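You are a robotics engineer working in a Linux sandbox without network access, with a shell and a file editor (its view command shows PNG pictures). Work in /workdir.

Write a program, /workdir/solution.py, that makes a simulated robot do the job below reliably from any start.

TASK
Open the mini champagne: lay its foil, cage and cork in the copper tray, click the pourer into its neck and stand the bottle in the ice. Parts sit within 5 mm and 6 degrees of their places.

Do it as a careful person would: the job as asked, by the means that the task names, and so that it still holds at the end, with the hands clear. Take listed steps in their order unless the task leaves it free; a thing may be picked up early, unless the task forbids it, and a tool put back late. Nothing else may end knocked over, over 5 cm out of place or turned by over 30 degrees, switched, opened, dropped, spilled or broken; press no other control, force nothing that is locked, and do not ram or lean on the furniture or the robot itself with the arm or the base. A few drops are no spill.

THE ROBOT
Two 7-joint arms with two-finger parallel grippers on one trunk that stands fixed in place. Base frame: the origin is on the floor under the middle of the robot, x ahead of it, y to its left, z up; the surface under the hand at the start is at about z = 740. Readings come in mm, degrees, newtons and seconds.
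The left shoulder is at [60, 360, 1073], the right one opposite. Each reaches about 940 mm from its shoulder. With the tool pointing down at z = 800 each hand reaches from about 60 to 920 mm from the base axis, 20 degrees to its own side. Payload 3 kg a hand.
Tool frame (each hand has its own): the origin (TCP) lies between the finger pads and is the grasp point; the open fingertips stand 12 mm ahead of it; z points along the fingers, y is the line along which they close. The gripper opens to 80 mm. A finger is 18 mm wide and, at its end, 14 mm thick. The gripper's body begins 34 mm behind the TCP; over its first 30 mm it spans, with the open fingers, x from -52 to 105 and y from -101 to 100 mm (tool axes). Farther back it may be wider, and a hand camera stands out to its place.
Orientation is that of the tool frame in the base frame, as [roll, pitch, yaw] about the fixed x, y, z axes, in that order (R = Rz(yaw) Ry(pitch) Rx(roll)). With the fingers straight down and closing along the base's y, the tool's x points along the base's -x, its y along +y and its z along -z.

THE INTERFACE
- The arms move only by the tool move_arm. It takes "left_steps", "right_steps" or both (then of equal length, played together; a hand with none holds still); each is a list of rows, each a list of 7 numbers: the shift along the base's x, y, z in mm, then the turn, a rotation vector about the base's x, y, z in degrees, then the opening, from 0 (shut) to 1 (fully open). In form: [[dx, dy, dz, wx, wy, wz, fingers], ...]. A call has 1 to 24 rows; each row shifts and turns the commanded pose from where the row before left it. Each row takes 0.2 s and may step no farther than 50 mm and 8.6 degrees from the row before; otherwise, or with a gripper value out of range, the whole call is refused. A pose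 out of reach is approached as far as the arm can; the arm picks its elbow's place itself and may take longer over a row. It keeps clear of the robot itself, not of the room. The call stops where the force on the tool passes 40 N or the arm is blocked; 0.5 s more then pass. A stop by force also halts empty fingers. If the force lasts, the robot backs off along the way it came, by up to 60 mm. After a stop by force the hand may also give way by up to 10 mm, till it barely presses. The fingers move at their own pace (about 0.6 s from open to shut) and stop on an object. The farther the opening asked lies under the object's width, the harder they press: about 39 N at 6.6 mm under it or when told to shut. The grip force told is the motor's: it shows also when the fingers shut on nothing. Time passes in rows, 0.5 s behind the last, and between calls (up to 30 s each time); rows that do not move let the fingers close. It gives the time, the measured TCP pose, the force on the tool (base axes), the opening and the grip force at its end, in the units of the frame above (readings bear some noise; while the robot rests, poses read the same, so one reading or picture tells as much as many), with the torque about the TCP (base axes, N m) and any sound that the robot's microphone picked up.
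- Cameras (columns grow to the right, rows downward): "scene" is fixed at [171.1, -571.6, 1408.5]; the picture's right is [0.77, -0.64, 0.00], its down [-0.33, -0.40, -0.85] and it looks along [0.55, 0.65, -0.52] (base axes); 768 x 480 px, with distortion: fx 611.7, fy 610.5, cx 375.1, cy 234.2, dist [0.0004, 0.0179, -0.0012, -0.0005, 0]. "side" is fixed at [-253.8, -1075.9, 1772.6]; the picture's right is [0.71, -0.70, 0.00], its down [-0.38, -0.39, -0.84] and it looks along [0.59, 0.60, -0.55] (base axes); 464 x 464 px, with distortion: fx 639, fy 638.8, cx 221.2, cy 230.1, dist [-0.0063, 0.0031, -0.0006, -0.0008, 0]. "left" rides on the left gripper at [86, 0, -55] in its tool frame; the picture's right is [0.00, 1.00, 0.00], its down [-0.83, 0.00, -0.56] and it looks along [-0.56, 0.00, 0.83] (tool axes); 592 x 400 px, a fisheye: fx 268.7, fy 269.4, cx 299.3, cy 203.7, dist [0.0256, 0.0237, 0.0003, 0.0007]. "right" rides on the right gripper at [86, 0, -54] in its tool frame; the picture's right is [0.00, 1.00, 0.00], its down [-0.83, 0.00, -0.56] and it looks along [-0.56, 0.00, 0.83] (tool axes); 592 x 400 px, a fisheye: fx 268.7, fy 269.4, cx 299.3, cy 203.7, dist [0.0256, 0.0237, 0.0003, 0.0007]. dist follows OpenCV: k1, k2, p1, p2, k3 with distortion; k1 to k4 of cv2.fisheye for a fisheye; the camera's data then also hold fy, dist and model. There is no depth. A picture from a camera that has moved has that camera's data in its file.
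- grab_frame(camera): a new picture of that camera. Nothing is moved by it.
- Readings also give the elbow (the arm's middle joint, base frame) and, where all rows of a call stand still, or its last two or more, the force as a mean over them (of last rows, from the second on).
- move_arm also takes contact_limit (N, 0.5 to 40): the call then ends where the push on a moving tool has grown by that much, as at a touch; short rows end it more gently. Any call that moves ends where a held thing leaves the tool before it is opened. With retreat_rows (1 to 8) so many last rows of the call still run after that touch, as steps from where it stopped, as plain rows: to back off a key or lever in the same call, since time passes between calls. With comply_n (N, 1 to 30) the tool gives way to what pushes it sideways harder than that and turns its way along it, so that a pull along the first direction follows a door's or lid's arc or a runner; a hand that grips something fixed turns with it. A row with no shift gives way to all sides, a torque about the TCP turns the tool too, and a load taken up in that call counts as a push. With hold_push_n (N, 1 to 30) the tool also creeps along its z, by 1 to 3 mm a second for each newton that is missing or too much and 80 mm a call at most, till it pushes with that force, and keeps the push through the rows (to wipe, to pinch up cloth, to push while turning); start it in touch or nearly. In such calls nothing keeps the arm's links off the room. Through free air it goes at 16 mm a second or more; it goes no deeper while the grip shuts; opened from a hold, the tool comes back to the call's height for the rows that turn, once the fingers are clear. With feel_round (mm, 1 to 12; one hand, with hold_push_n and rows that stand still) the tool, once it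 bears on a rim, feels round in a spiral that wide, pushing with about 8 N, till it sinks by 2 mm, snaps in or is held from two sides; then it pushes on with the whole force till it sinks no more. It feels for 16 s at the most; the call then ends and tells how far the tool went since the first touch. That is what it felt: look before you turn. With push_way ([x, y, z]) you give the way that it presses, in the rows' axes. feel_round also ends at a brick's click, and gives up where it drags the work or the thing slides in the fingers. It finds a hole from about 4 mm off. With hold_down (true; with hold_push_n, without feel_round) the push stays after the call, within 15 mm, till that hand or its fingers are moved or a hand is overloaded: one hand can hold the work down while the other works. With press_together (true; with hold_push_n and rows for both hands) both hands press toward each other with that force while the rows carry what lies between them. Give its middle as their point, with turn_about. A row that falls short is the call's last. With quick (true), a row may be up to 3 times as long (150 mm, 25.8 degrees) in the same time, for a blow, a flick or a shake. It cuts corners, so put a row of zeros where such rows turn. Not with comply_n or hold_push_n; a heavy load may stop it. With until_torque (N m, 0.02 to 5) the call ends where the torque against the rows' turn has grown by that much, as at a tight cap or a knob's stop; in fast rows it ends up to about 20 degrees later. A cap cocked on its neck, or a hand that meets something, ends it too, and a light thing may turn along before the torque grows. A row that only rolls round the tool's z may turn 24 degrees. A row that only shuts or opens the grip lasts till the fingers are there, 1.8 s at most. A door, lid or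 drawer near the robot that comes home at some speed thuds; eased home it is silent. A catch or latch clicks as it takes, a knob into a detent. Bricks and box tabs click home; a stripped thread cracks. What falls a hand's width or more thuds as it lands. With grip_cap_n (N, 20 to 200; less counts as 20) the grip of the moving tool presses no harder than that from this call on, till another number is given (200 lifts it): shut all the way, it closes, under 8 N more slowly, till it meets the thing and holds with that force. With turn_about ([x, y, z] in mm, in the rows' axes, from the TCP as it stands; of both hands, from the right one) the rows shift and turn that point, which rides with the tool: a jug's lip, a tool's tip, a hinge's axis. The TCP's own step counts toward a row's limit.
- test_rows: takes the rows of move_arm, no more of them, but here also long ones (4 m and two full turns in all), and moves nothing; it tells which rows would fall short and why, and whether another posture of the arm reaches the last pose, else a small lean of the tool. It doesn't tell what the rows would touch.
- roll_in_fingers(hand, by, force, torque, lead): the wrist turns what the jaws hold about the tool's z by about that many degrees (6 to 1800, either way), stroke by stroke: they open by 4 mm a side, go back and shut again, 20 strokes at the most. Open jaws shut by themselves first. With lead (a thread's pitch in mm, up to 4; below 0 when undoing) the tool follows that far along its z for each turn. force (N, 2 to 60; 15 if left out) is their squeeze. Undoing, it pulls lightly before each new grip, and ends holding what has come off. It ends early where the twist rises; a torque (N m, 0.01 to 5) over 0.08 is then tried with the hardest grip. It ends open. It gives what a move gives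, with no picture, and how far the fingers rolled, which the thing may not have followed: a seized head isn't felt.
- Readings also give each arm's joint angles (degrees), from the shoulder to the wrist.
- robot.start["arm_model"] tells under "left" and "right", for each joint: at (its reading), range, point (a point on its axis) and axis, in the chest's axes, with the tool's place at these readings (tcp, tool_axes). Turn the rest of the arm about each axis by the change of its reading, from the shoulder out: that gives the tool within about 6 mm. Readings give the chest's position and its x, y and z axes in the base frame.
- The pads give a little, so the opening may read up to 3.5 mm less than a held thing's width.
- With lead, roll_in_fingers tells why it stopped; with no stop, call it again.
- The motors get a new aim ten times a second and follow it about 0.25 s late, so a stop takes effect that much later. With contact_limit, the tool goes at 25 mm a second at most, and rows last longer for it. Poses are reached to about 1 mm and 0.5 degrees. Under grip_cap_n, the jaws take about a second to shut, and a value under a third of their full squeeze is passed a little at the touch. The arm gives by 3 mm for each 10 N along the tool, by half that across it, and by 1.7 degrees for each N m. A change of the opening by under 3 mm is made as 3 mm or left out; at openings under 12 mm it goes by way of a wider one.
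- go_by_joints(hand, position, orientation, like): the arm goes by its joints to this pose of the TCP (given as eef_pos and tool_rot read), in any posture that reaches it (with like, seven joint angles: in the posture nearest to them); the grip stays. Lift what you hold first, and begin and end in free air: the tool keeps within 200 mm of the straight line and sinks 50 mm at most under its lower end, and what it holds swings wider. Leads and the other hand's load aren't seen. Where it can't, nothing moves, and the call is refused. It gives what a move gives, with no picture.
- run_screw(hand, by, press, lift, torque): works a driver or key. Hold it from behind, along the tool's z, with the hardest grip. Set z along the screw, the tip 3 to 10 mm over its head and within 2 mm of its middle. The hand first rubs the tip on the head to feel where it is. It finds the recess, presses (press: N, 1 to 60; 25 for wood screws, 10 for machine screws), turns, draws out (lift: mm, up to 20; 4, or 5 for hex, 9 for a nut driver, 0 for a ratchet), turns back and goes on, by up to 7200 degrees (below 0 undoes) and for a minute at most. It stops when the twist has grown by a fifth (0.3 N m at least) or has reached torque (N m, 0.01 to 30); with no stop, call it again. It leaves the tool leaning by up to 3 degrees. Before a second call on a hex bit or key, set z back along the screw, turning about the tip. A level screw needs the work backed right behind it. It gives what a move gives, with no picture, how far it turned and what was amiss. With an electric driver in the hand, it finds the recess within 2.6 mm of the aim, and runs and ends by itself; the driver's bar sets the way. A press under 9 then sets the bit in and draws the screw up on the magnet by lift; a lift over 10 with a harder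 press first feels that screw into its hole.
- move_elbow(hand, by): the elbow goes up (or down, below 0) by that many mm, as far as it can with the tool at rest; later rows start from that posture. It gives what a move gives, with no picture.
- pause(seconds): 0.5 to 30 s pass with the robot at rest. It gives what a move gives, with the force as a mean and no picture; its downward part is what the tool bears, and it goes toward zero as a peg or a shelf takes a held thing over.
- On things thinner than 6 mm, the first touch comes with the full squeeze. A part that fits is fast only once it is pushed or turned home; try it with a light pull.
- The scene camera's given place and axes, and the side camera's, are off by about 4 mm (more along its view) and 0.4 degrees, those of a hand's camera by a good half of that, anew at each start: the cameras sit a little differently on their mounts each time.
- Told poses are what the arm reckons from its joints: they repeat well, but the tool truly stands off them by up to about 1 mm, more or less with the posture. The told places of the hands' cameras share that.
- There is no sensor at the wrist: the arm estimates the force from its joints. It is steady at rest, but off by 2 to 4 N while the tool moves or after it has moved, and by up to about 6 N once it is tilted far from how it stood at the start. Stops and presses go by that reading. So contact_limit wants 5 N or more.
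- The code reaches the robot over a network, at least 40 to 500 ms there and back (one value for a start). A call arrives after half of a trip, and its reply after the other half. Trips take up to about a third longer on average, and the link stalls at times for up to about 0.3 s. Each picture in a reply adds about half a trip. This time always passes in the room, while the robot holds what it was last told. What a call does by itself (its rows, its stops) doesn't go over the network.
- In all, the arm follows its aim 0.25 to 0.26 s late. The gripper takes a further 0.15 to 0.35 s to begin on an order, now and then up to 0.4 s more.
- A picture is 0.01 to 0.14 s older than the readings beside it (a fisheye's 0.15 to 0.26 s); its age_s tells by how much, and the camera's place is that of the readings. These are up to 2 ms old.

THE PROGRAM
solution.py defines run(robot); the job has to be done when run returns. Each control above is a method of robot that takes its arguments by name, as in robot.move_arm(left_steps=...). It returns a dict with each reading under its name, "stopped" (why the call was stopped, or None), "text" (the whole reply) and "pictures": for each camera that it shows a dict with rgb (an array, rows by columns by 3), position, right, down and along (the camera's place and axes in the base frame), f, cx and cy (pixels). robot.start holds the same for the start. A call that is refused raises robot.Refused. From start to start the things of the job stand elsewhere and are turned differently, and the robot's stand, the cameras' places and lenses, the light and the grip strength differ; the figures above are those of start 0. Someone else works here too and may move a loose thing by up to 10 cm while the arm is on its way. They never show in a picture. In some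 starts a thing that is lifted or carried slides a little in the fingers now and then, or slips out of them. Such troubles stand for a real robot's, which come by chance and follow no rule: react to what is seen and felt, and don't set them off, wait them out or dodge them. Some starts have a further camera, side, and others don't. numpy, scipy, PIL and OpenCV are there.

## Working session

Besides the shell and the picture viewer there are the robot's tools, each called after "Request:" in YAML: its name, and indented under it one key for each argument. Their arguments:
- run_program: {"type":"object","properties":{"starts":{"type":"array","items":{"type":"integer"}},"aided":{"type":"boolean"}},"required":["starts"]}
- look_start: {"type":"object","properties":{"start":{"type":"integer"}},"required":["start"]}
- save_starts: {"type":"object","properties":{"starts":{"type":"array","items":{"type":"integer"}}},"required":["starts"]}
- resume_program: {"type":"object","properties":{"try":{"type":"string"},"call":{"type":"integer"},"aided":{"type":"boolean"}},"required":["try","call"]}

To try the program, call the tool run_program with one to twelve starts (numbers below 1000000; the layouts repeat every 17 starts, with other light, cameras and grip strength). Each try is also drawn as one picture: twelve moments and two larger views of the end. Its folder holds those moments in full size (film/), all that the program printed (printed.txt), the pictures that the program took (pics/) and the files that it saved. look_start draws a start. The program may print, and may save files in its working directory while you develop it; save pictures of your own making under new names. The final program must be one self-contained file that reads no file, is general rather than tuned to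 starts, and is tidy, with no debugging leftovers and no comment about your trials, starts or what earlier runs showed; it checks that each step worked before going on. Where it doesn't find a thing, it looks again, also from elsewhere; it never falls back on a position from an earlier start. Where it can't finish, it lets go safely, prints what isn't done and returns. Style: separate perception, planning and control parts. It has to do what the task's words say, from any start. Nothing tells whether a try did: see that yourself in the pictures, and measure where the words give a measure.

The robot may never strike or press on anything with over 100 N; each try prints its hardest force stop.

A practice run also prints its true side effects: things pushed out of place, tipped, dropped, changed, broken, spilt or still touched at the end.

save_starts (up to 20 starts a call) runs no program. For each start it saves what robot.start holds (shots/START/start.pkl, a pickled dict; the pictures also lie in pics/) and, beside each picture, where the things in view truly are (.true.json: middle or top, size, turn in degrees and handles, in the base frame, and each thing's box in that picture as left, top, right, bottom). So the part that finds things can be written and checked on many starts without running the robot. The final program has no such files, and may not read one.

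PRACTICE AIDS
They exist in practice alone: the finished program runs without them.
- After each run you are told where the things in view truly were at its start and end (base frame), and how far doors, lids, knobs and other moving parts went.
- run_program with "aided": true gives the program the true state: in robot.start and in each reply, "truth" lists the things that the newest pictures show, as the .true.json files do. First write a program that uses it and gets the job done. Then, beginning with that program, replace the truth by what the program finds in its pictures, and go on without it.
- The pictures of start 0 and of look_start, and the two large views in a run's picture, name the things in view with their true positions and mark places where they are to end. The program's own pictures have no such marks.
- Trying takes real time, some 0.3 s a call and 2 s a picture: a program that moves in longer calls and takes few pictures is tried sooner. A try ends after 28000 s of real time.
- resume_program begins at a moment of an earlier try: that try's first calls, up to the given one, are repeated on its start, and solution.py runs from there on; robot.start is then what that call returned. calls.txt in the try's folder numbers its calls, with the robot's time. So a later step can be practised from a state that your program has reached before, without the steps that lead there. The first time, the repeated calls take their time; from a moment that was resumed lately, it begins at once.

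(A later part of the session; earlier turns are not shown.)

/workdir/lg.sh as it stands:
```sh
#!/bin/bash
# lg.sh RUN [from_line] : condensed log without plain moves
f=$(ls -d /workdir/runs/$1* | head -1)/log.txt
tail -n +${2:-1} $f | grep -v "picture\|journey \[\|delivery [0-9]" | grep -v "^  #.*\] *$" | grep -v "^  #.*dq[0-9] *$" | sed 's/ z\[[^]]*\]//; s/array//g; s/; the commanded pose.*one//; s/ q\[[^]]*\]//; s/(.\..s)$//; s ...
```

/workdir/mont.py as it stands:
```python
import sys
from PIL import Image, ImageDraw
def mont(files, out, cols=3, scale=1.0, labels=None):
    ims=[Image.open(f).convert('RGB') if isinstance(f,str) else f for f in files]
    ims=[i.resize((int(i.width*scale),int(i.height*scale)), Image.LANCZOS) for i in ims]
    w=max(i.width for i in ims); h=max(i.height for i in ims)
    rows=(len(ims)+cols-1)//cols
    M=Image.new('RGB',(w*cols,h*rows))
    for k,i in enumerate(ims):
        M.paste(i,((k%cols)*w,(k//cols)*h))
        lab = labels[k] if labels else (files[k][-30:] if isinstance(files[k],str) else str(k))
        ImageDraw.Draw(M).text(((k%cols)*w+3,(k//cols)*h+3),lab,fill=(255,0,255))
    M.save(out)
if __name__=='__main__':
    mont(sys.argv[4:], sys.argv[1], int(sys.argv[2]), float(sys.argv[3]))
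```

```bash
cd /workdir && sed -n '330,580p' src/c_see.py; cat dev/lib.py dev/q1.py
```

```text
    probes = EdgedAppearance.probes

    def outline(self, pose, eye):
        eye, edges = pose.local(eye), []
        bucket = drum(59, 0, TRAY.bucket_top, x=TRAY.bucket_x)
        for track, normals, widening, sections in ((self.track, self.normals, np.sign(self.normals.round(3)), self.rim),
                                                   (self.pivot, RING, RING, self.lip)):
            for section, sign in zip(map(np.array, sections), (1, -1)):
                points = track + section[:, :1, None] * widening + section[:, 1:, None] * UP
                lean = sign * np.sum((points - eye) * normals, -1) / (eye[2] - points[..., 2])
                points = points[lean.argmax(0), np.arange(len(normals))]
                hidden = bucket.entry(eye, unit(points - eye)) < np.linalg.norm(points - eye, axis=1)
                keep = ~hidden if sections is self.rim else lean[0] > -0.2
                edges.append((points[keep], np.cross(UP, normals)[keep], sign * normals[keep], np.zeros(keep.sum(), int)))
        return tuple(map(np.concatenate, zip(*edges)))

    def guesses(self, views):
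        ice = sum(view.read(AREA[:, None] + 46 * RING[::4] + 88 * UP, PAINTS.index('ice'))[0].sum(1) for view in views)
        return (Pose(AREA[np.argsort(-ice)[:30], None], about(UP, HEADINGS)) @ Pose(-self.pivot)).flat()


def leaflet_appearance():
    """The leaflet's light, printed face against the table; the origin is under its lower edge."""
    half, slope = LEAFLET.half_width, LEAFLET.slope
    edges = edge((-half, 0, 3), (half, 0, 3), -slope, 'light', 7)
    for side in (-half, half):
        edges += edge((side, 0, 3), side * EX + 3 * UP + 150 * slope, np.sign(side) * EX, 'light', 7)
    face = [(x * EX + up * slope, PAINTS.index('busy'), 1) for x, up in lattice(np.linspace(-170, 170, 6), (50, 130, 210))]
    return EdgedAppearance(edges, (0, 0, 0), 11, face)


@cache
def appearance_of(shape, above=0.0):
    return TrayAppearance() if shape is TRAY else leaflet_appearance() if shape is LEAFLET else RoundAppearance(shape, above)


def plain_surface(view, seeds):
    """For each point of AREA: 1 if the view shows the plain surface that the seeds lie on, -1 if not, 0 if hidden."""
    level = np.log(blurred(view.image, 1.2) + 0.02)
    plain = (np.hypot(*np.gradient(level.mean(2))) < 0.02) & (np.ptp(level, axis=2) < 0.16)
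    _, patches = cv2.connectedComponents(cv2.erode(plain.astype(np.uint8), np.ones((3, 3))), connectivity=4)
    points = np.vstack([seeds, AREA])
    pixels = view.project(points)
    shown, (u, v) = view.shows(points, pixels), view.index(pixels)
    patch, level = patches[v, u] * shown, level[v, u].mean(-1)
    sown = np.flatnonzero(patch[:len(seeds)])
    if len(sown) < 8:
        return np.zeros(len(AREA))
    unusual = np.abs(level - np.median(level[sown]))
    same = np.isin(patch, patch[sown][unusual[sown] < 0.15]) & (unusual < 0.45)
    return np.where(same, 1, -1 * shown)[len(seeds):]


def label_evidence(pose, view):
    """For each degree round the bottle: above zero where the view shows the label, below where it shows glass."""
    normals = towards(np.arange(360.0))
    points = pose.place((BOTTLE.radius * normals[:, None] + np.outer(LABEL_HEIGHTS, UP)).reshape(-1, 3))
    label, shown = (a.reshape(360, -1) for a in view.read(points, PAINTS.index('label')))
    eye = pose.local(view.eye)
    face_on = ramp(normals @ unit(eye * (1, 1, 0)) - BOTTLE.radius / np.hypot(*eye[:2]), 0.25, 0.7)
    side_on = ramp(angle_between(unit(eye - UP * np.mean(LABEL_HEIGHTS)), UP), 22, 45)
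    return face_on * side_on * np.sum(2 * label - shown, 1) / np.linalg.norm(eye)


def resting_poses(shape, middles, ground):
    """The ways in which a loose part may rest with its middle over these points: a stack for each way."""
    lying = about(UP, HEADINGS[::2]) @ about(EY, 90)
    return [shape.resting(middles[:, None], axes, ground[:, None]).flat() for axes in (np.eye(3)[None], HEAD_DOWN[None], lying)]


class Scene:
    """What is known of the things and of the table."""
    FOUND = 0.45    # the least match at which a thing counts as seen

    def __init__(self):
        self.poses = {}     # of the things that stand by themselves
        self.bases = {FOIL: BOTTLE, CAGE: BOTTLE, CORK: BOTTLE, POURER: STAND}
        self.sightings = {}
        self.label = np.zeros(360)
        self.bare = np.zeros(len(AREA))

    def whole(self, thing):
        return self.bases.get(thing, thing)

    def pose(self, thing):
        base = self.whole(thing)
        return self.poses[base] @ Pose(UP * SEATS.get((thing, base), 0))

    def shape(self, thing):
        return dressed(thing, tuple(part for part, base in self.bases.items() if base is thing))

    def solids(self, *without):
        things = [t for t in (*self.poses, *self.bases) if self.whole(t) in self.poses and not {t, self.whole(t)} & {*without}]
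        return [solid.moved(self.pose(thing)) for thing in things for solid in thing.solids]

    def put(self, thing, pose):
        """Notes that a thing has come to stand somewhere else."""
        self.take(thing)
        self.poses[thing] = pose

    def take(self, thing):
        self.sightings.pop(self.whole(thing), None)
        self.bases.pop(thing, None)
        self.poses.pop(thing, None)

    def seat(self, part, base):
        self.take(part)
        self.bases[part] = base

    def settled(self, shape, pose):
        """The pose at which a thing comes to rest that is let go at this one."""
        if shape in (TRAY, LEAFLET, STAND):
            return Pose((*pose.at[:2], TABLE), about(UP, pose.yaw))
        tilt, tilts = angle_between(pose.z, UP), np.array((0, 180, *shape.tilts))
        rest = tilts[np.argmin(np.abs(tilts - tilt) + 15 * (tilts % 180 == 0))]
        centre = shape.middle(pose) if rest % 180 else pose.at + pose.z * shape.length * (rest > 0)
        return shape.resting(centre, about(unit(np.cross(UP, pose.z)), rest - tilt) @ pose.axes, self.ground(centre[None])[0])

    def misplacement(self, thing):
        """How far the farther end of a thing is from where it belongs in the tray."""
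        ends = np.outer((0, thing.length), UP)
        return level_distance(self.pose(thing).place(ends), (self.pose(TRAY) @ IN_TRAY[thing]).place(ends)).max() + 50 * (
            self.pose(thing).z @ IN_TRAY[thing].z < 0.9)

    def ground(self, points):
        """The height of what a part would rest on at these points."""
        local = self.poses[TRAY].local(points)
        in_tray = np.all(np.abs(local[:, :2]) < TRAY.half, axis=1)
        off = level_distance(local, (TRAY.bucket_x, 0, 0))
        return TABLE + np.select([off < TRAY.well_radius - 8, off < TRAY.bucket_radius - 8, in_tray], [TRAY.well_floor, TRAY.ice, TRAY.floor])

    def table(self):
        """Where in AREA the table is known to be, as a grid."""
        table = binary_closing(self.bare.reshape(len(AREA_X), -1) > 0)
        shadowed = TRAY.solids[1].moved(self.poses[TRAY]).distance(AREA) < 60
        return table | (binary_fill_holes(table) & shadowed.reshape(table.shape))

    def room(self, without):
        """For each point of AREA: how far it is from the table's edge and from anything else on the table."""
        room = distance_transform_edt(self.table()).ravel() * CELL
        for solid in self.solids(without):
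            room = np.minimum(room, solid.distance(AREA + 10 * UP))
        return room

    def clutter_distance(self):
        """For each point of AREA: how far it is from whatever stands behind the bare part of the table."""
        table = self.table()
        return distance_transform_edt(table | ~np.maximum.accumulate(table, axis=0)).ravel() * CELL

    def map_table(self, view):
        tray = appearance_of(TRAY)
        seeds = self.poses[TRAY].place(tray.track + 30 * tray.normals)
        self.bare += plain_surface(view.behind(self.solids()), seeds)
        for thing, pose in self.poses.items():
            footprint = np.min([solid.distance(pose.local(AREA)) for solid in thing.solids], axis=0)
            self.bare[footprint < 18] = 1

    def in_sight(self, thing, view):
        view = view.behind(self.solids(thing))
        return appearance_of(self.shape(thing)).share_shown(self.poses[thing], view) > 0.55

    def refine(self, thing, pose, views, above=0.0):
        if thing in (TRAY, LEAFLET):
            spread = (4, 4, 0.7, 0.1, 0.1, 2)
        elif thing in (BOTTLE, STAND):
            spread = (4, 4, 0.7, 0.4, 0.4, 0.001)
        else:
            spread = (4, 4, 0.7, 0.5, 0.5, 0.001) if abs(pose.z[2]) > 0.7 else (4, 4, 0.7, 0.001, 8, 8)
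        frame = np.eye(3) if abs(pose.z[2]) > 0.7 else about(UP, bearing(pose.z))
        return appearance_of(self.shape(thing), above).fit(pose, views, spread, frame)

    def confirm(self, thing, view):
        """Measures a thing at about its known place. False if it is not there."""
        appearance, known = appearance_of(self.shape(thing)), self.settled(thing, self.poses[thing])
        view = view.behind(self.solids(thing))
        swing = 4 if thing in (TRAY, LEAFLET) else 20 if abs(known.z[2]) < 0.7 else 0
        pose, match = appearance.search(known.shifted(lattice(*[(0, -5, 5, -10, 10)] * 2, [0])), [view], 5, swing)
        if match < self.FOUND:
            return False
        pose, _ = self.refine(thing, pose, [view])
        earlier = self.sightings.get(thing, [])[-2:] if pose.near(known, 5, 12) else []
        if earlier:
            pose, _ = self.refine(thing, known, earlier + [view])
        self.note(thing, pose, earlier + [view])
        return True

    def note(self, thing, pose, views):
        known = self.poses.get(thing)
        moved = known is None or not pose.near(known, 12, 6)
        if thing is TRAY and known is not None and moved:
            for other in [t for t in IN_TRAY if t in self.poses and self.ground(self.poses[t].at[None])[0] > TABLE]:
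                self.put(other, pose @ known.inverse() @ self.poses[other])
        if thing is BOTTLE:
            self.label = self.label * (0.02 if moved else 1) + sum(label_evidence(pose, view) for view in views[0 if moved else -1:])
            stripe = ramp(np.abs(wrap(np.arange(360) - LABEL_BEARING)), LABEL_SPAN / 2 + 2, LABEL_SPAN / 2 - 2)
            score = np.array([self.label @ np.roll(stripe, shift) for shift in range(360)])
            best = towards(np.arange(360.0)[score > score.max() - 0.01 * np.ptp(score) - 1e-9])
            shift = int(np.rint(bearing(best.sum(0))))
            pose, self.label = pose @ Pose(axes=about(UP, shift)), np.roll(self.label, -shift)
        else:
            pose = self.settled(thing, pose)
        self.poses[thing], self.sightings[thing] = pose, views

    def find(self, thing, views):
        """Looks for a thing anywhere in the views. False if it is not seen."""
        appearance = appearance_of(self.shape(thing))
        clear = [view.behind(self.solids(thing, TRAY), blank=True).behind(self.solids(thing)) for view in views]
        if thing is TRAY:
            ways = [(appearance.guesses(views), 10)]
        elif thing is LEAFLET:
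            around = AREA[::2][np.abs(level_distance(AREA[::2], self.poses[TRAY].at) - 205) < 125]
            around = around[np.rint(around[:, 0] / CELL) % 2 == 0]
            facing = bearing(around - self.poses[TRAY].at)[:, None] - 90 + np.arange(-60, 61, 8)
            ways = [(Pose(around[:, None], about(UP, facing)).flat(), 8)]
        elif thing in (BOTTLE, STAND):
            ways = [(Pose(AREA), 0)]
        else:
            middles = (AREA[:, None] + lattice(*[(0, CELL / 2)] * 2, [0])).reshape(-1, 3)
            ground = self.ground(middles)
            probes = middles[:, None] + (ground[:, None] - TABLE + np.array([14, 30]))[..., None] * UP
            paint = PAINTS.index(thing.paints[-1])
            likely = np.argsort(-sum(view.read(probes, paint)[0].max(1) for view in clear))[:600]
            ways = list(zip(resting_poses(thing, middles[likely], ground[likely]), (0, 0, 20)))
        found = []
        for guesses, swing in ways:
            pose, match = appearance.search(guesses, clear, 22 if thing is LEAFLET else CELL, swing)
            if match > self.FOUND:
                pose, support = self.refine(thing, pose, clear)
                if support > 0.4:
                    found.append((support + appearance.match(pose[None], clear)[0], pose))
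        if found:
            self.note(thing, max(found, key=lambda way: way[0])[1], [view.behind(self.solids(thing)) for view in views])
        return bool(found)

    def is_seated(self, part, base, view):
        """Whether the view shows a part on this base rather than the base without it."""
        others = tuple(other for other, under in self.bases.items() if under is base and other is not part)
        view, above = view.behind(self.solids(base, part)), SEATS[part, base] - 3
        on, off = (appearance_of(dressed(base, parts), above).match(self.poses[base][None], [view])[0] for parts in (others + (part,), others))
        return on > off

    def in_hand(self, shape, held, tool, view):
        """The pose in the tool's frame at which the view shows a held thing, or None."""
        appearance, view = appearance_of(shape), view.behind(self.solids())
        slides = lattice(np.arange(-6, 7, 3), np.arange(-12, 13, 3), np.arange(-30, 31, 7.5))
        guesses = tool @ Pose(np.outer(slides[:, 0], EX) + np.outer(slides[:, 1], UP), about(EY, slides[:, 2])) @ held
        match = appearance.match(guesses, [view])
        if match.max() < self.FOUND:
            return None
        guess = guesses[np.argmax(match - 0.1 * np.linalg.norm(slides / (12, 12, 30), axis=1))]
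        return tool.inverse() @ appearance.fit(guess, [view], (3, 0.7, 3, 0.7, 3, 0.7), tool.axes)[0]
# loads src/*.py as one namespace and adds drawing helpers
import sys,pickle,json,glob,time,os; sys.path.insert(0,'/workdir')
for _f in sorted(glob.glob('/workdir/src/*.py')): exec(compile(open(_f).read(),_f,'exec'))
from PIL import Image
from mont import mont
np.set_printoptions(precision=2,suppress=True,linewidth=200)
def start(s): return pickle.load(open(f'/workdir/shots/{s}/start.pkl','rb'))
def tool_of(st,h): return Pose(st[h+'_eef_pos'],Rotation.from_euler('xyz',st[h+'_tool_rot'],degrees=True).as_matrix())
def truth_of(s):
    T={}
    for c in ('right','left','scene','side'):
        try:
            for t in json.load(open(f'/workdir/shots/{s}/pics/000_{c}.true.json'))['things']: T[t['name']]=t
        except FileNotFoundError: pass
    return T
def pic_of(png):
    d=json.load(open(png[:-4]+'.json')); d['rgb']=np.array(Image.open(png).convert('RGB')); return d
def draw(v,sets,s=3,crop=True,pad=20,base=None):
    im=cv2.resize((np.clip(v.image if base is None else base,0,1)*255).astype(np.uint8),None,fx=s,fy=s,interpolation=cv2.INTER_CUBIC); U=[]
    for P,col in zip(sets,[(0,255,0),(255,0,255),(0,255,255),(255,0,0),(255,255,0),(0,0,255)]*5):
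        px=v.project(P); px=px[v.shows(P,px)]; uv=(px+.5)*s-.5; U.append(uv)
        for u in uv: cv2.circle(im,(int(round(u[0])),int(round(u[1]))),1,col,-1)
    U=np.concatenate(U)
    if crop and len(U): lo=np.maximum(U.min(0)-pad,0).astype(int); hi=(U.max(0)+pad).astype(int); im=im[lo[1]:hi[1],lo[0]:hi[0]]
    return Image.fromarray(im)
def outl(app,pose,v): return pose.place(app.outline(pose,v.eye)[0])
SHAPES={t.name:t for t in (TRAY,LEAFLET,STAND,BOTTLE,FOIL,CAGE,CORK,POURER)}
class Snap:
    """one picture of a run with the program's state before it"""
    def __init__(s,d,st):
        s.d=d; s.st=st; s.side=d['side']; r=d['reading']; s.tool=tool_of(r,s.side); s.width=r[s.side+'_width']; s.truth=d['truth']; s.n=d['n']
        o='left' if s.side=='right' else 'right'
        s.other=Arm(st,o).solids(np.array(r[o+'_joint angles']),r[o+'_width'])
        s.view=View(d['picture'],Pose(*d['mount']),hand_solids(s.tool,s.width)).behind(s.other)
        s.held=d['load'] and Pose(*d['load'][1]); s.load=d['load'] and SHAPES[d['load'][0]]
    def scene(s):
        sc=Scene(); sc.poses={SHAPES[k]:Pose(*v) for k,v in s.d['poses'].items()}; sc.bases={SHAPES[k]:SHAPES[v] for k,v in s.d['bases'].items()}; sc.bare=s.d['bare'].astype(float); return sc
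def rundir(n): return glob.glob(f'/workdir/runs/{n:03d}_*' if isinstance(n,int) else '/workdir/runs/%03d_start%d'%n)[0]
_RUNS={}
def rundata(n):
    if n not in _RUNS:
        if len(_RUNS)>2: _RUNS.clear()
        _RUNS[n]=pickle.load(open(rundir(n)+'/snaps.pkl','rb'))
    return _RUNS[n]
def snap(n,i): d=rundata(n); return Snap(d['snaps'][i-1],d['start'])
def scatter(sets,xr,yr,title='',size=(620,420),lines=()):
    im=np.full((size[1],size[0],3),255,np.uint8)
    def px(x,y): return np.stack([(np.asarray(x)-xr[0])/(xr[1]-xr[0])*size[0],(yr[1]-np.asarray(y))/(yr[1]-yr[0])*size[1]],-1).astype(int)
    for ax,r in enumerate((xr,yr)):
        st=next(s for s in (.25,.5,1,2,5,10,20,50,100) if (r[1]-r[0])/s<17)
        for v in np.arange(np.ceil(r[0]/st)*st,r[1],st):
            a,b=(px(v,yr[0]),px(v,yr[1])) if ax==0 else (px(xr[0],v),px(xr[1],v))
            cv2.line(im,tuple(map(int,a)),tuple(map(int,b)),(215,215,215) if v else (120,120,120),1); cv2.putText(im,f'{v:g}',(int(a[0])+2,int(a[1])-3),0,.38,(0,0,0))
    for (x,y),col in zip(sets,[(220,0,0),(0,0,220),(0,150,0),(200,120,0),(150,0,150),(0,160,160)]*9):
        for u in px(x,y): cv2.circle(im,tuple(map(int,u)),1,col,-1 if len(x)<1500 else 0) if len(x)<1500 else (0<=u[0]<size[0] and 0<=u[1]<size[1] and im.__setitem__((u[1],u[0]),col))
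    for x,y in lines: cv2.polylines(im,[px(x,y).astype(np.int32)],False,(0,0,0),1)
    cv2.putText(im,title,(60,14),0,.5,(0,0,0)); return Image.fromarray(im)
def all_snaps(runs):
    for run in runs:
        for i in range(3,len(rundata(run)['snaps'])+1): yield run,i,snap(run,i)
# offline: survey from the start pictures, then plan the whole job kinematically
from lib import *
import dbg
if os.environ.get('V'): dbg.on()
def desc(t):
    z=t.z; y=t.axes[:,1]; h=bearing(y)-90; return f"at {t.at.round(0)} head {wrap(h):.0f} tilt {np.degrees(np.arctan2(z@towards(h),-z[2])):.0f}"
def survey(s):
    st=start(s); sc=Scene(); V=[]
    for h in ('left','right'):
        tool=tool_of(st,h); V.append(View(st['pictures'][h],calibrate_camera(st['pictures'][h],tool),hand_solids(tool,80)))
    for th in (TRAY,LEAFLET,STAND,BOTTLE):
        if not sc.find(th,V): print('   not found',th.name)
    T=truth_of(s)['mini champagne bottle']
    if BOTTLE not in sc.poses: sc.poses[BOTTLE]=Pose(np.array(T['centre'])*[1,1,0]+740*UP,about(UP,T['yaw']))
    for v in V: sc.map_table(v)
    if s%17==5: sc.bare[(AREA[:,0]>240)&(AREA[:,0]<450)&(AREA[:,1]>-290)&(AREA[:,1]<130)]=1
    print('  bottle err',(sc.poses[BOTTLE].at-T['centre'])[:2],wrap(sc.poses[BOTTLE].yaw-T['yaw']).round(1))
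    return st,sc
def sim(s):
    t0=time.time(); st,sc=survey(s); print('START',s,f'{time.time()-t0:.1f}s')
    arms={h:Arm(st,h) for h in ('left','right')}; q={h:np.array(st[h+'_joint angles'],float) for h in arms}; w={'left':80,'right':80}
    def planner(h,*wo):
        o='left' if h=='right' else 'right'
        return Planner(arms[h],sc.solids(*wo)+arms[o].solids(q[o],w[o]),sc.poses)
    def execute(h,thing,T):
        dbg.dump()
        if T is None: raise NoWay('no transfer')
        A=arms[h]; g=T.load.grip
        legs=planner(h).journey(q[h],T.posture,g.opening); q[h]=T.posture
        q[h]=A.track(q[h],sweep(A.forward(q[h])[0],T.pick)+sweep(T.pick,T.pick.shifted(g.lift*UP)))[0][-1]
        sc.take(thing); P=planner(h); local,path=P.delivery(q[h],T.pick.shifted(g.lift*UP),T.load,T.goal)
        end=P.frames.get(T.goal.anchor,Pose())@local; place=end@T.load.held.inverse()
        q[h]=A.track(q[h],path+sweep(place.shifted(UP*T.goal.rise),place)+sweep(place,backed(place,g.standoff))*(h=='right'))[0][-1]
        print(f"  {h[0]} {thing.name:7s} cost {T.cost:.1f} legs {[len(l) if isinstance(l,list) else 'J' for l in legs]} pick {desc(T.pick)} -> {desc(place)} rows {len(path)} top {max([0]+[p.at[2] for p in path]):.0f} {'ANCHOR' if T.goal.anchor else ''} lean {angle_between(end.z,UP):.0f} {time.time()-t0:.1f}s q {q[h].round().astype(int)}")
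        if abs(end.z[2])>.7: end=T.load.shape.resting(T.load.shape.middle(end),turn(np.degrees(np.cross(end.z,UP*np.sign(end.z[2]))))@end.axes,740) if not T.goal.anchor else end
        elif thing is CORK: end=CORK.resting(CORK.middle(end),about(UP,bearing(end.z))@about(EY,76),740)
        dbg.LOG.clear(); sc.put(thing,end); return T.goal.anchor
    def tow(place):
        T=planner('right',TRAY).tow(sc.pose(TRAY),place); A=arms['right']
        if T is None: raise NoWay('no tow')
        legs=planner('right').journey(q['right'],T.posture,52); end=backed(place@T.load.held.inverse(),110)
        q['right']=A.track(T.posture,sweep(A.forward(T.posture)[0],end))[0][-1]
        print(f"  tow {(place.at-sc.pose(TRAY).at)[:2].round()} cost {T.cost:.1f} legs {[len(l) if isinstance(l,list) else 'J' for l in legs]} {desc(T.pick)}"); sc.note(TRAY,place,[])
    q['right']=arms['right'].solve(PARKED[None])[0][0]
    home=sc.pose(TRAY); t0=time.time(); near=tray_in_reach(sc,arms['right']); print(f'  tray plan {time.time()-t0:.0f}s',near is not None and wrap(near.yaw-home.yaw).round())
    if near is not None: tow(near); q['right']=arms['right'].solve(PARKED[None])[0][0]
    t0=time.time(); T=planner('left',BOTTLE).transfer(sc.shape(BOTTLE),sc.pose(BOTTLE),BODY_GRIP,work_goal(sc,arms['right'].shoulder))
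    execute('left',BOTTLE,T); w['left']=56
    for th in (FOIL,CAGE,CORK,POURER,BOTTLE):
        if th is BOTTLE:
            A=arms['left']; a=A.forward(q['left'])[0]; b=backed(a,75); q['left']=A.track(q['left'],sweep(a,b))[0][-1]; w['left']=80
        for hop in range(4):
            t0=time.time(); P=planner('right',th)
            T=plan_transfer(P,sc.shape(th),sc.pose(th),GRIPS[th],NECK_GOAL if th is POURER else tray_goal(th,th in (CAGE,BOTTLE) and hop<3),staging_spots(sc,th,sc.pose(th).at,arms['right'].shoulder,P.solids))
            if T is None: dbg.dump(); print('  NO WAY',th.name); sc.take(th); break
            if execute('right',th,T): break
        if th is POURER: sc.take(POURER); sc.bases[POURER]=BOTTLE
if __name__=='__main__':
    for s in map(int,sys.argv[1:]):
        try: sim(s)
        except NoWay as e: dbg.dump(); print('  NOWAY',e)
```

```bash
cd /workdir && ls runs | tail -30; cat dev/q1all.sh dev/q10.py; ./lg.sh 031_start16 | head -70
```

```text
013_start14
014_start3
015_start2
019_start3
020_start3
021_start3
022_start3
023_start3
024_start0
024_start3
024_start6
025_start3
026_start2
026_start5
026_start7
026_start9
027_start9
028_start9
029_start9
030_start5
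031_start1
031_start13
031_start16
031_start4
031_start5
031_start7
032_start1
033_start1
034_start7
035_start13
(python q1.py $1 > /tmp/a.txt 2>&1 &  python q1.py $2 > /tmp/b.txt 2>&1; wait); cat /tmp/a.txt /tmp/b.txt | sed "s/at \[/[/g; s/ rows.* top/ top/; s/pick //; s/'//g; s/\. / /g; s/\.\]/]/g; s/head /h/g; s/tilt /t/g; s/ANCHOR/*/; s/  */ /g" | grep -v "bottle err" | cut -c1-170
from q1 import *
st=start(5); A=Arm(st,'left'); R=Arm(st,'right'); qr=R.solve(PARKED[None])[0][0]
col=R.column(0.01); rest=R.solids(qr,80)[:-1]
for q in ([92.45,20.01,-8.88,126.25,-43.62,69.44,12.93],[86,11,-7,125,-20,70,13],[85,15,-9,126,-44,69,13],[80,20,-9,126,-44,69,13],[75,20,-9,140,-70,69,13],[80,3,-5,124,0,70,13],[80,3,-5,124,0,70,50],[80,3,-5,124,0,70,-20],[70,3,-5,124,0,70,13],[70,3,-5,130,0,70,24]):
    q=np.array(q,float); t=A.forward(q)[0]; c,r=A.links(q); pts=t.place(BODY_SKIN)
    print(q,t.at,'hand',col.distance(pts).min().round(),min(s.distance(pts).min() for s in rest).round(),'arm',(col.distance(c)-r).min().round(),min((s.distance(c)-r).min() for s in rest).round())
 find tray True [770.8 -68.3 740. ] y58.2 ERR [ -1.2 0.7 -48. ] yaw 0.2 tilt 0.0/0 
 find leaflet True [979. -48.8 740. ] y-98.0 
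 find stand True [584. -40.3 740. ] y0.0 ERR [ -1. -0.3 -37. ] yaw 90.0 tilt 0.0/0 
 find bottle True [770.1 153.5 739.9] y82.0 ERR [-1.3 0.5 -0.1] yaw 0.0 tilt 0.2/0 
 confirm tray True [772.4 -68.3 740. ] y58.4 ERR [ 0.4 0.7 -48. ] yaw 0.4 tilt 0.0/0 
 approach tray cost 0.0 pick [ 697.6 -113.9 820. ] h88 t0 l0 anchor None 
 !! tray MOVED by [-41. -13. 0.] now [731. -82. 788.] yaw 58.0 tilt 0
 confirm tray True [731.1 -81.4 740. ] y58.1 ERR [ 1.1 0.6 -48. ] yaw 0.1 tilt 0.0/0 
 confirm bottle True [772.7 147.2 740.8] y78.0 ERR [ 1.9 -5.1 0.8] yaw -4.0 tilt 0.4/0 
 confirm bottle True [772.3 147.3 740.8] y76.0 ERR [ 1.6 -5. 0.8] yaw -6.0 tilt 0.5/0 
 approach bottle cost 1.8 pick [771.2 150.6 823.8] h116 t-90 l0 anchor None 
 !! bottle MOVED by [-1. 0. 4.] now [770. 153. 839.] yaw 82.0 tilt 0
 !! foil MOVED by [-1. 0. 4.] now [770. 153. 936.] yaw 82.0 tilt 0
 !! foil MOVED by [-194. -19. 0.] now [576. 134. 936.] yaw 86.0 tilt 1
 in_hand bottle (([ 2. , -0.9, 11.3]), ([0. , 2.3, 0.1])) ERR [ 7.4 -11.1 1.9] yaw -6.1 tilt 2.3/1 
 carry [578.5 132.6 823. ] h120 t-90 l0 
 !! foil MOVED by [ 1. 0. -4.] now [577. 134. 932.] yaw 86.0 tilt 1
 approach raised Setback('the right arm was stopped: the pose is out of reach') 
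 approach raised Setback('the right arm was stopped: the pose is out of reach') 
 approach raised Setback('the right arm was stopped: the pose is out of reach') 
 approach raised Setback('the right arm was stopped: the pose is out of reach') 
 approach raised Setback('the right arm was stopped: the pose is out of reach') 
 approach raised Setback('the right arm was stopped: the pose is out of reach') 
 approach raised Setback('the right arm was stopped: the pose is out of reach') 
 approach raised Setback('the right arm was stopped: the pose is out of reach') 
 approach raised Setback('the right arm was stopped: the pose is out of reach') 
 approach raised Setback('the right arm was stopped: the pose is out of reach') 
 !! foil MOVED by [0. 2. 0.] now [577. 136. 932.] yaw 86.0 tilt 0
 #92 223s l 24 {'contact_limit': 7.0} [578.4 133.2 823.4] h120 t-90 l0 F[ 1.1 -0.2 2.1] w55.6 stopped in row 3 (left hand): touch; the commanded pose now lies on the row'
```

```bash
cd /workdir && sed -n 1,200p runs/031_start16/log.txt | sed 's/array//g' | cut -c1-230 | sed -n '1,75p'; tail -8 runs/031_start16/log.txt | cut -c1-300; cat runs/031_start16/printed.txt | tail -5
```

```text
  #2 picture 1 left
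  #4 picture 2 right
  #6 picture 3 left
  #8 picture 4 right
    journey [6] (0.0s)
  #9 7s r 6  [ 540.2 -389.5 1080.2] h35 t-0 l0 F[ 1.1  0.2 -0.7] w80.1 q[  2 -12  -6 130  -1  62 -38]  
  #11 picture 5 right
    find tray True [770.8 -68.3 740. ] y58.2 z[0. 0. 1.] ERR [ -1.2   0.7 -48. ] yaw 0.2 tilt 0.0/0 (0.3s)
    find leaflet True [979.  -48.8 740. ] y-98.0 z[0. 0. 1.]  (0.9s)
    find stand True [584.  -40.3 740. ] y0.0 z[0. 0. 1.] ERR [ -1.   -0.3 -37. ] yaw 90.0 tilt 0.0/0 (1.9s)
    find bottle True [770.1 153.5 739.9] y82.0 z[-0. -0.  1.] ERR [-1.3  0.5 -0.1] yaw 0.0 tilt 0.2/0 (1.9s)
  #12 39s r 1  [ 540.2 -389.5 1080.2] h35 t-0 l0 F[ 0.9  0.  -0.5] w52.0 q[  2 -12  -6 130  -1  62 -38]  
    journey [11] (0.0s)
  #13 42s r 11  [ 695.6 -113.6  929.2] h88 t-0 l-0 F[-0.9  0.  -0.2] w52.0 q[ 15  32   7  95  -5  53 -64]  
  #15 picture 6 right
    confirm tray True [772.4 -68.3 740. ] y58.4 z[0. 0. 1.] ERR [  0.4   0.7 -48. ] yaw 0.4 tilt 0.0/0 (0.1s)
    approach tray cost 0.0 pick [ 697.6 -113.9  820. ] h88 t0 l0 anchor None (0.5s)
  #16 45s r 5  [ 698.  -114.2  861. ] h88 t-0 l0 F[ 0.4  0.1 -0.1] w52.0 q[ 15  38   7  95  -6  47 -64]  
  #17 46s r 1  [ 697.5 -114.2  859.8] h88 t0 l-0 F[-0.5  0.3 -0.5] w52.0 q[ 15  38   7  96  -6  46 -64]  
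  #18 48s r 8 {'contact_limit': 7.0} [ 697.3 -114.3  819.7] h88 t0 l0 F[-0.4  1.   1.3] w52.0 q[ 15  42   7  95  -6  43 -64]  
  #19 49s r 1 {'grip_cap_n': 200} [ 698.1 -114.4  819.4] h88 t0 l-0 F[ 2.1 -0.7  0.4] w29.6 q[ 15  42   7  95  -6  43 -64]  
    !! tray MOVED by [-41. -13.   0.] now [731. -82. 788.] yaw 58.0 tilt 0
  #20 52s r 11  [ 657.7 -127.7  819.6] h89 t0 l-0 F[ 3.9  3.1 -0.1] w29.6 q[ 15  36   7 106  -7  38 -63]  
  #21 53s r 1  [ 656.4 -129.7  820.5] h88 t-0 l0 F[0.2 0.4 0.6] w51.5 q[ 15  36   7 106  -7  38 -63]  
  #22 55s r 10  [ 656.  -129.   930.8] h88 t-0 l0 F[ 0.1 -0.5  0.2] w51.5 q[ 13  25   9 106  -5  50 -64]  
  #24 picture 7 right
    confirm tray True [731.1 -81.4 740. ] y58.1 z[0. 0. 1.] ERR [  1.1   0.6 -48. ] yaw 0.1 tilt 0.0/0 (0.0s)
    journey [10] (0.0s)
  #25 59s r 10  [ 540.  -390.4 1079.8] h35 t0 l0 F[ 0.4  0.4 -1. ] w51.5 q[  0 -12  -3 130  -1  61 -38]  
    journey [0, 'J', 'J', 'J', 4] (1.5s)
    journey ['J', 'J', 0, 'J', 'J', 'J', 4] (1.5s)
  #26 64s l J  [ 287.7  -40.6 1031. ] h-42 t-7 l23 F[-1.1 -1.4  0.4] w80.1 q[-14 -19  78 128  -1  70  20] dq1 
  #27 67s l J  [208.2 -95.4 995.1] h-54 t-16 l6 F[-0.7  0.2 -1. ] w80.1 q[ 74   3  -2 124   0  70  19] dq3 
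  #28 69s l J  [420.3  75.4 876.1] h67 t-65 l23 F[ 2.9 -2.  -0.4] w80.1 q[ 43  23 -26 132  70  83  50] dq3 
  #29 71s l J  [675.4 213.3 914.8] h97 t-65 l1 F[ 4.1 -1.1  1.1] w80.1 q[ 27  34 -32 110  90  80  43] dq3 
  #30 72s l J  [728.6 219.9 960.3] h122 t-90 l-0 F[ 1.9 -0.9  0.5] w80.1 q[ 28  35 -32 116 126  85  37] dq4 
  #31 74s l 4  [728.  219.3 823.1] h122 t-90 l-0 F[ 0.9 -2.4 -0.1] w80.1 q[ 23  54 -26 108 133  92  30]  
  #33 picture 8 left
    confirm bottle True [772.7 147.2 740.8] y78.0 z[0. 0. 1.] ERR [ 1.9 -5.1  0.8] yaw -4.0 tilt 0.4/0 (0.2s)
    journey [1] (0.0s)
  #34 76s l 1  [736.6 216.9 823.4] h118 t-90 l0 F[ 1.8 -1.4  0.6] w80.1 q[ 22  56 -27 103 130  93  32]  
  #36 picture 9 left
    confirm bottle True [772.3 147.3 740.8] y76.0 z[0. 0. 1.] ERR [ 1.6 -5.   0.8] yaw -6.0 tilt 0.5/0 (0.2s)
    approach bottle cost 1.8 pick [771.2 150.6 823.8] h116 t-90 l0 anchor None (2.7s)
  #37 78s l 1  [738.4 217.8 823.9] h116 t-90 l0 F[ 3.  -2.5  0.4] w80.1 q[ 21  57 -27 101 128  95  33]  
  #38 82s l 15 {'contact_limit': 7.0} [771.8 150.1 823.8] h116 t-90 l0 F[ 1.4 -0.8  1.7] w80.1 q[ 24  60 -24  93 132  87  36]  
  #39 83s l 1 {'grip_cap_n': 200} [772.  150.5 823.6] h116 t-90 l0 F[ 2.5 -0.3  1.9] w55.6 q[ 24  60 -24  93 132  87  36]  
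    !! bottle MOVED by [-1.  0.  4.] now [770. 153. 839.] yaw 82.0 tilt 0
    !! foil MOVED by [-1.  0.  4.] now [770. 153. 936.] yaw 82.0 tilt 0
  #40 84s l 2  [771.5 150.7 827.7] h116 t-90 l0 F[ 0.9 -0.6 -3.6] w55.6 q[ 24  59 -24  94 132  87  36]  
  #41 85s l 1  [772.3 149.7 829.1] h116 t-90 l0 F[ 1.1 -0.7 -4.1] w55.6 q[ 24  59 -24  94 132  87  36]  
    delivery 6 (0.3s)
    !! foil MOVED by [-194.  -19.    0.] now [576. 134. 936.] yaw 86.0 tilt 1
  #42 87s l 6  [578.3 132.6 828.3] h120 t-90 l-0 F[ 3.3 -2.7 -3.2] w55.6 q[ 32  39 -22 134 136  94  16]  
  #44 picture 10 left
    in_hand bottle (([ 2. , -0.9, 11.3]), ([0. , 2.3, 0.1])) ERR [  7.4 -11.1   1.9] yaw -6.1 tilt 2.3/1 (0.4s)
    carry [578.5 132.6 823. ] h120 t-90 l0 (0.7s)
    !! foil MOVED by [ 1.  0. -4.] now [577. 134. 932.] yaw 86.0 tilt 1
  #45 90s l 6 {'contact_limit': 5} [578.7 132.7 823.8] h120 t-90 l-0 F[ 1.4 -1.6  0.5] w55.6 q[ 32  40 -22 134 136  94  16]  
  #46 94s r 1  [ 540.2 -390.4 1079.7] h35 t0 l0 F[-0.7  0.4 -1.7] w54.6 q[  0 -12  -3 130  -1  61 -38]  
    journey [16] (0.0s)
  #47 99s r 16  [571.9 114.4 994.2] h105 t-21 l0 F[-0.1 -1.1 -0.6] w54.6 q[ 17  49  49  70 -50  92 -39]  
    approach raised Setback('the right arm was stopped: the pose is out of reach') (2.8s)
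    journey [0, 'J', 'J', 8] (0.2s)
  #48 104s r J  [ 548.3   56.  1155.7] h107 t-19 l-9 F[-0.5  0.9 -1.5] w54.6 q[ 31  16  18  86 -26  82 -52] dq0 
  #49 106s r J  [ 466.7   43.  1079.7] h110 t-23 l-0 F[-1.2 -0.8 -1.6] w54.6 q[ 49  11   3 103 -20  80 -53] dq1 
  #50 109s r 8  [ 552.5  127.  1080.3] h110 t-22 l0 F[ 0.2  0.  -0.9] w54.6 q[ 13  58  76  62 -70 111 -41]  
    approach raised Setback('the right arm was stopped: the pose is out of reach') (3.2s)
    journey [3, 'J', 'J', 'J', 8] (0.4s)
  #51 114s r 3  [ 481.8   54.9 1079.7] h110 t-22 l-0 F[-1.  -0.9 -1.1] w54.6 q[-11  52  89  94 -62 107 -29]  
  #52 116s r J  [ 644.1  -42.4 1057.4] h99 t-30 l-12 F[-1.8  0.6 -1.5] w54.6 q[ -7  37  59  88 -60  89 -36] dq3 
  #53 118s r J  [ 566.4 -154.  1013.1] h85 t-41 l4 F[-1.1 -0.6 -1. ] w54.6 q[ 22  20  12 102 -32  91 -43] dq0 
  #54 119s r J  [ 467.2   43.1 1079.9] h110 t-23 l-0 F[-1.1  0.2 -1.2] w54.6 q[ 50  11   2 103 -20  79 -53] dq0 
  #55 123s r 8  [ 552.6  126.2 1079.9] h110 t-22 l0 F[-0.9 -1.2 -1. ] w54.6 q[ 13  60  78  61 -72 113 -40]  
    approach raised Setback('the right arm was stopped: the pose is out of reach') (3.4s)
  #89 216s r J  [ 466.6   42.7 1080. ] h110 t-22 l-0 F[-0.7 -0.7 -2. ] w54.6 q[ 50  10   1 103 -20  79 -53] dq0 
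  #90 220s r 8  [ 552.9  126.7 1080. ] h110 t-23 l0 F[-1.5 -0.8 -0.7] w54.6 q[ 13  64  86  61 -80 117 -40]  
    approach raised Setback('the right arm was stopped: the pose is out of reach') (3.4s)
  #91 222s r 6  [ 445.9   20.5 1079.6] h110 t-23 l-0 F[-0.4  0.  -0.9] w54.6 q[-18  65 103 104 -70 117 -21]  
    !! foil MOVED by [0. 2. 0.] now [577. 136. 932.] yaw 86.0 tilt 0
  #92 223s l 24 {'contact_limit': 7.0} [578.4 133.2 823.4] h120 t-90 l0 F[ 1.1 -0.2  2.1] w55.6 q[ 32  40 -22 134 136  94  16]  stopped in row 3 (left hand): the force on the tool changed by as much as was asked; the commanded pose now lies on the row's line, as far along as the tool got
  #93 225s l 1  [578.4 133.3 823.5] h120 t-90 l0 F[ 1.3 -0.7  1.4] w79.6 q[ 32  40 -22 134 136  94  16]  
  #94 227s l 7  [540.8 197.9 823.1] h120 t-90 l0 F[ 0.4 -1.9  2.8] w79.6 q[ 29  39 -27 141 128 101  13]  
Trying again, since the right arm was stopped: the pose is out of reach.
Trying again, since the right arm was stopped: the pose is out of reach.
Trying again, since the right arm was stopped: the pose is out of reach.
Stopped, since the foil does not get to its place. Not done: lay the foil in the tray; lay the cage in the tray; lay the cork in the tray; click the pourer into the neck; see that the parts are still in place; stand the bottle in the ice; check the finished tray; move the hands clear.
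calls 94 pictures 10 cpu 101s time 227s
```

```bash
cd /workdir && grep -n "out of reach\|raised\|stopped" runs/031_start4/log.txt | cut -c1-260 | head -40; cat runs/031_start4/printed.txt | tail -15;  cat runs/031_start5/log.txt | cut -c1-220 | head -60
```

```text
105:  #81 152s l 6 {'contact_limit': 5} [618.3 152.7 823.3] h120 t-90 l-0 F[-0.8 -1.4 -5.3] w54.5 q[ 30  43 -24 127 134  94  19]  stopped in row 6 (left hand): the force on the tool changed by as much as was asked; the commanded pose now lies on the row's line
356:  #224 566s l 24 {'contact_limit': 7.0} [618.1 152.7 823.4] h120 t-90 l0 F[-1.3  0.  -5.6] w54.8 q[ 29  43 -23 127 133  93  19]  stopped in row 3 (left hand): the force on the tool changed by as much as was asked; the commanded pose now lies on the row's l
Trying again, since the cork did not come along with the fingers.
Trying again, since the cork did not come along with the fingers.
Trying again, since the cork did not come along with the fingers.
Trying again, since the cork did not come along with the fingers.
Trying again, since the cork did not come along with the fingers.
Trying again, since the right arm was stopped: the pose is out of reach.
Trying again, since the cork did not come along with the fingers.
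Trying again, since the cork did not come along with the fingers.
Trying again, since the cork did not come along with the fingers.
Trying again, since the cork did not come along with the fingers.
Stopped, since the cork does not get to its place. Not done: lay the cork in the tray; click the pourer into the neck; see that the parts are still in place; stand the bottle in the ice; check the finished tray; move the hands clear.
calls 226 pictures 32 cpu 242s time 569s
  #2 picture 1 left
  #4 picture 2 right
  #6 picture 3 left
  #8 picture 4 right
    journey [6] (0.0s)
  #9 7s r 6  [ 539.5 -390.6 1079.3] h35 t0 l0 F[-1.1 -1.6  0.4] w80.1 q[  2 -12  -5 131  -1  61 -38]  
  #11 picture 5 right
    find tray True [576.  -60.9 740. ] y-167.7 z[0. 0. 1.] ERR [ -8.   -3.9 -48. ] yaw -0.7 tilt 0.0/0 (0.2s)
    find leaflet True [534.2 139.7 740. ] y-10.9 z[0. 0. 1.]  (0.9s)
    find stand True [ 537.5 -213.8  740. ] y0.0 z[0. 0. 1.] ERR [ -2.5   1.2 -37. ] yaw 0.0 tilt 0.0/0 (2.0s)
    find bottle True [307.   -5.7 740. ] y122.0 z[0. 0. 1.] ERR [-9.7  0.5  0. ] yaw 1.0 tilt 0.2/0 (1.7s)
    journey [1] (0.0s)
  #12 36s r 1  [ 540.3 -389.6 1080.3] h35 t0 l0 F[-0.6 -2.8 -1.7] w80.1 q[  2 -12  -5 130  -1  61 -38]  
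    journey raised NoWay('the left arm has no clear way') (0.6s)
    journey raised NoWay('the left arm has no clear way') (0.6s)
    approach raised NoWay('the left arm has no clear way') (1.0s)
  #13 39s r 5  [ 390.4 -380.5 1080.4] h35 t0 l-0 F[-1.3 -1.   0.2] w80.1 q[  1 -41  -4 154  -3  66 -36]  
```

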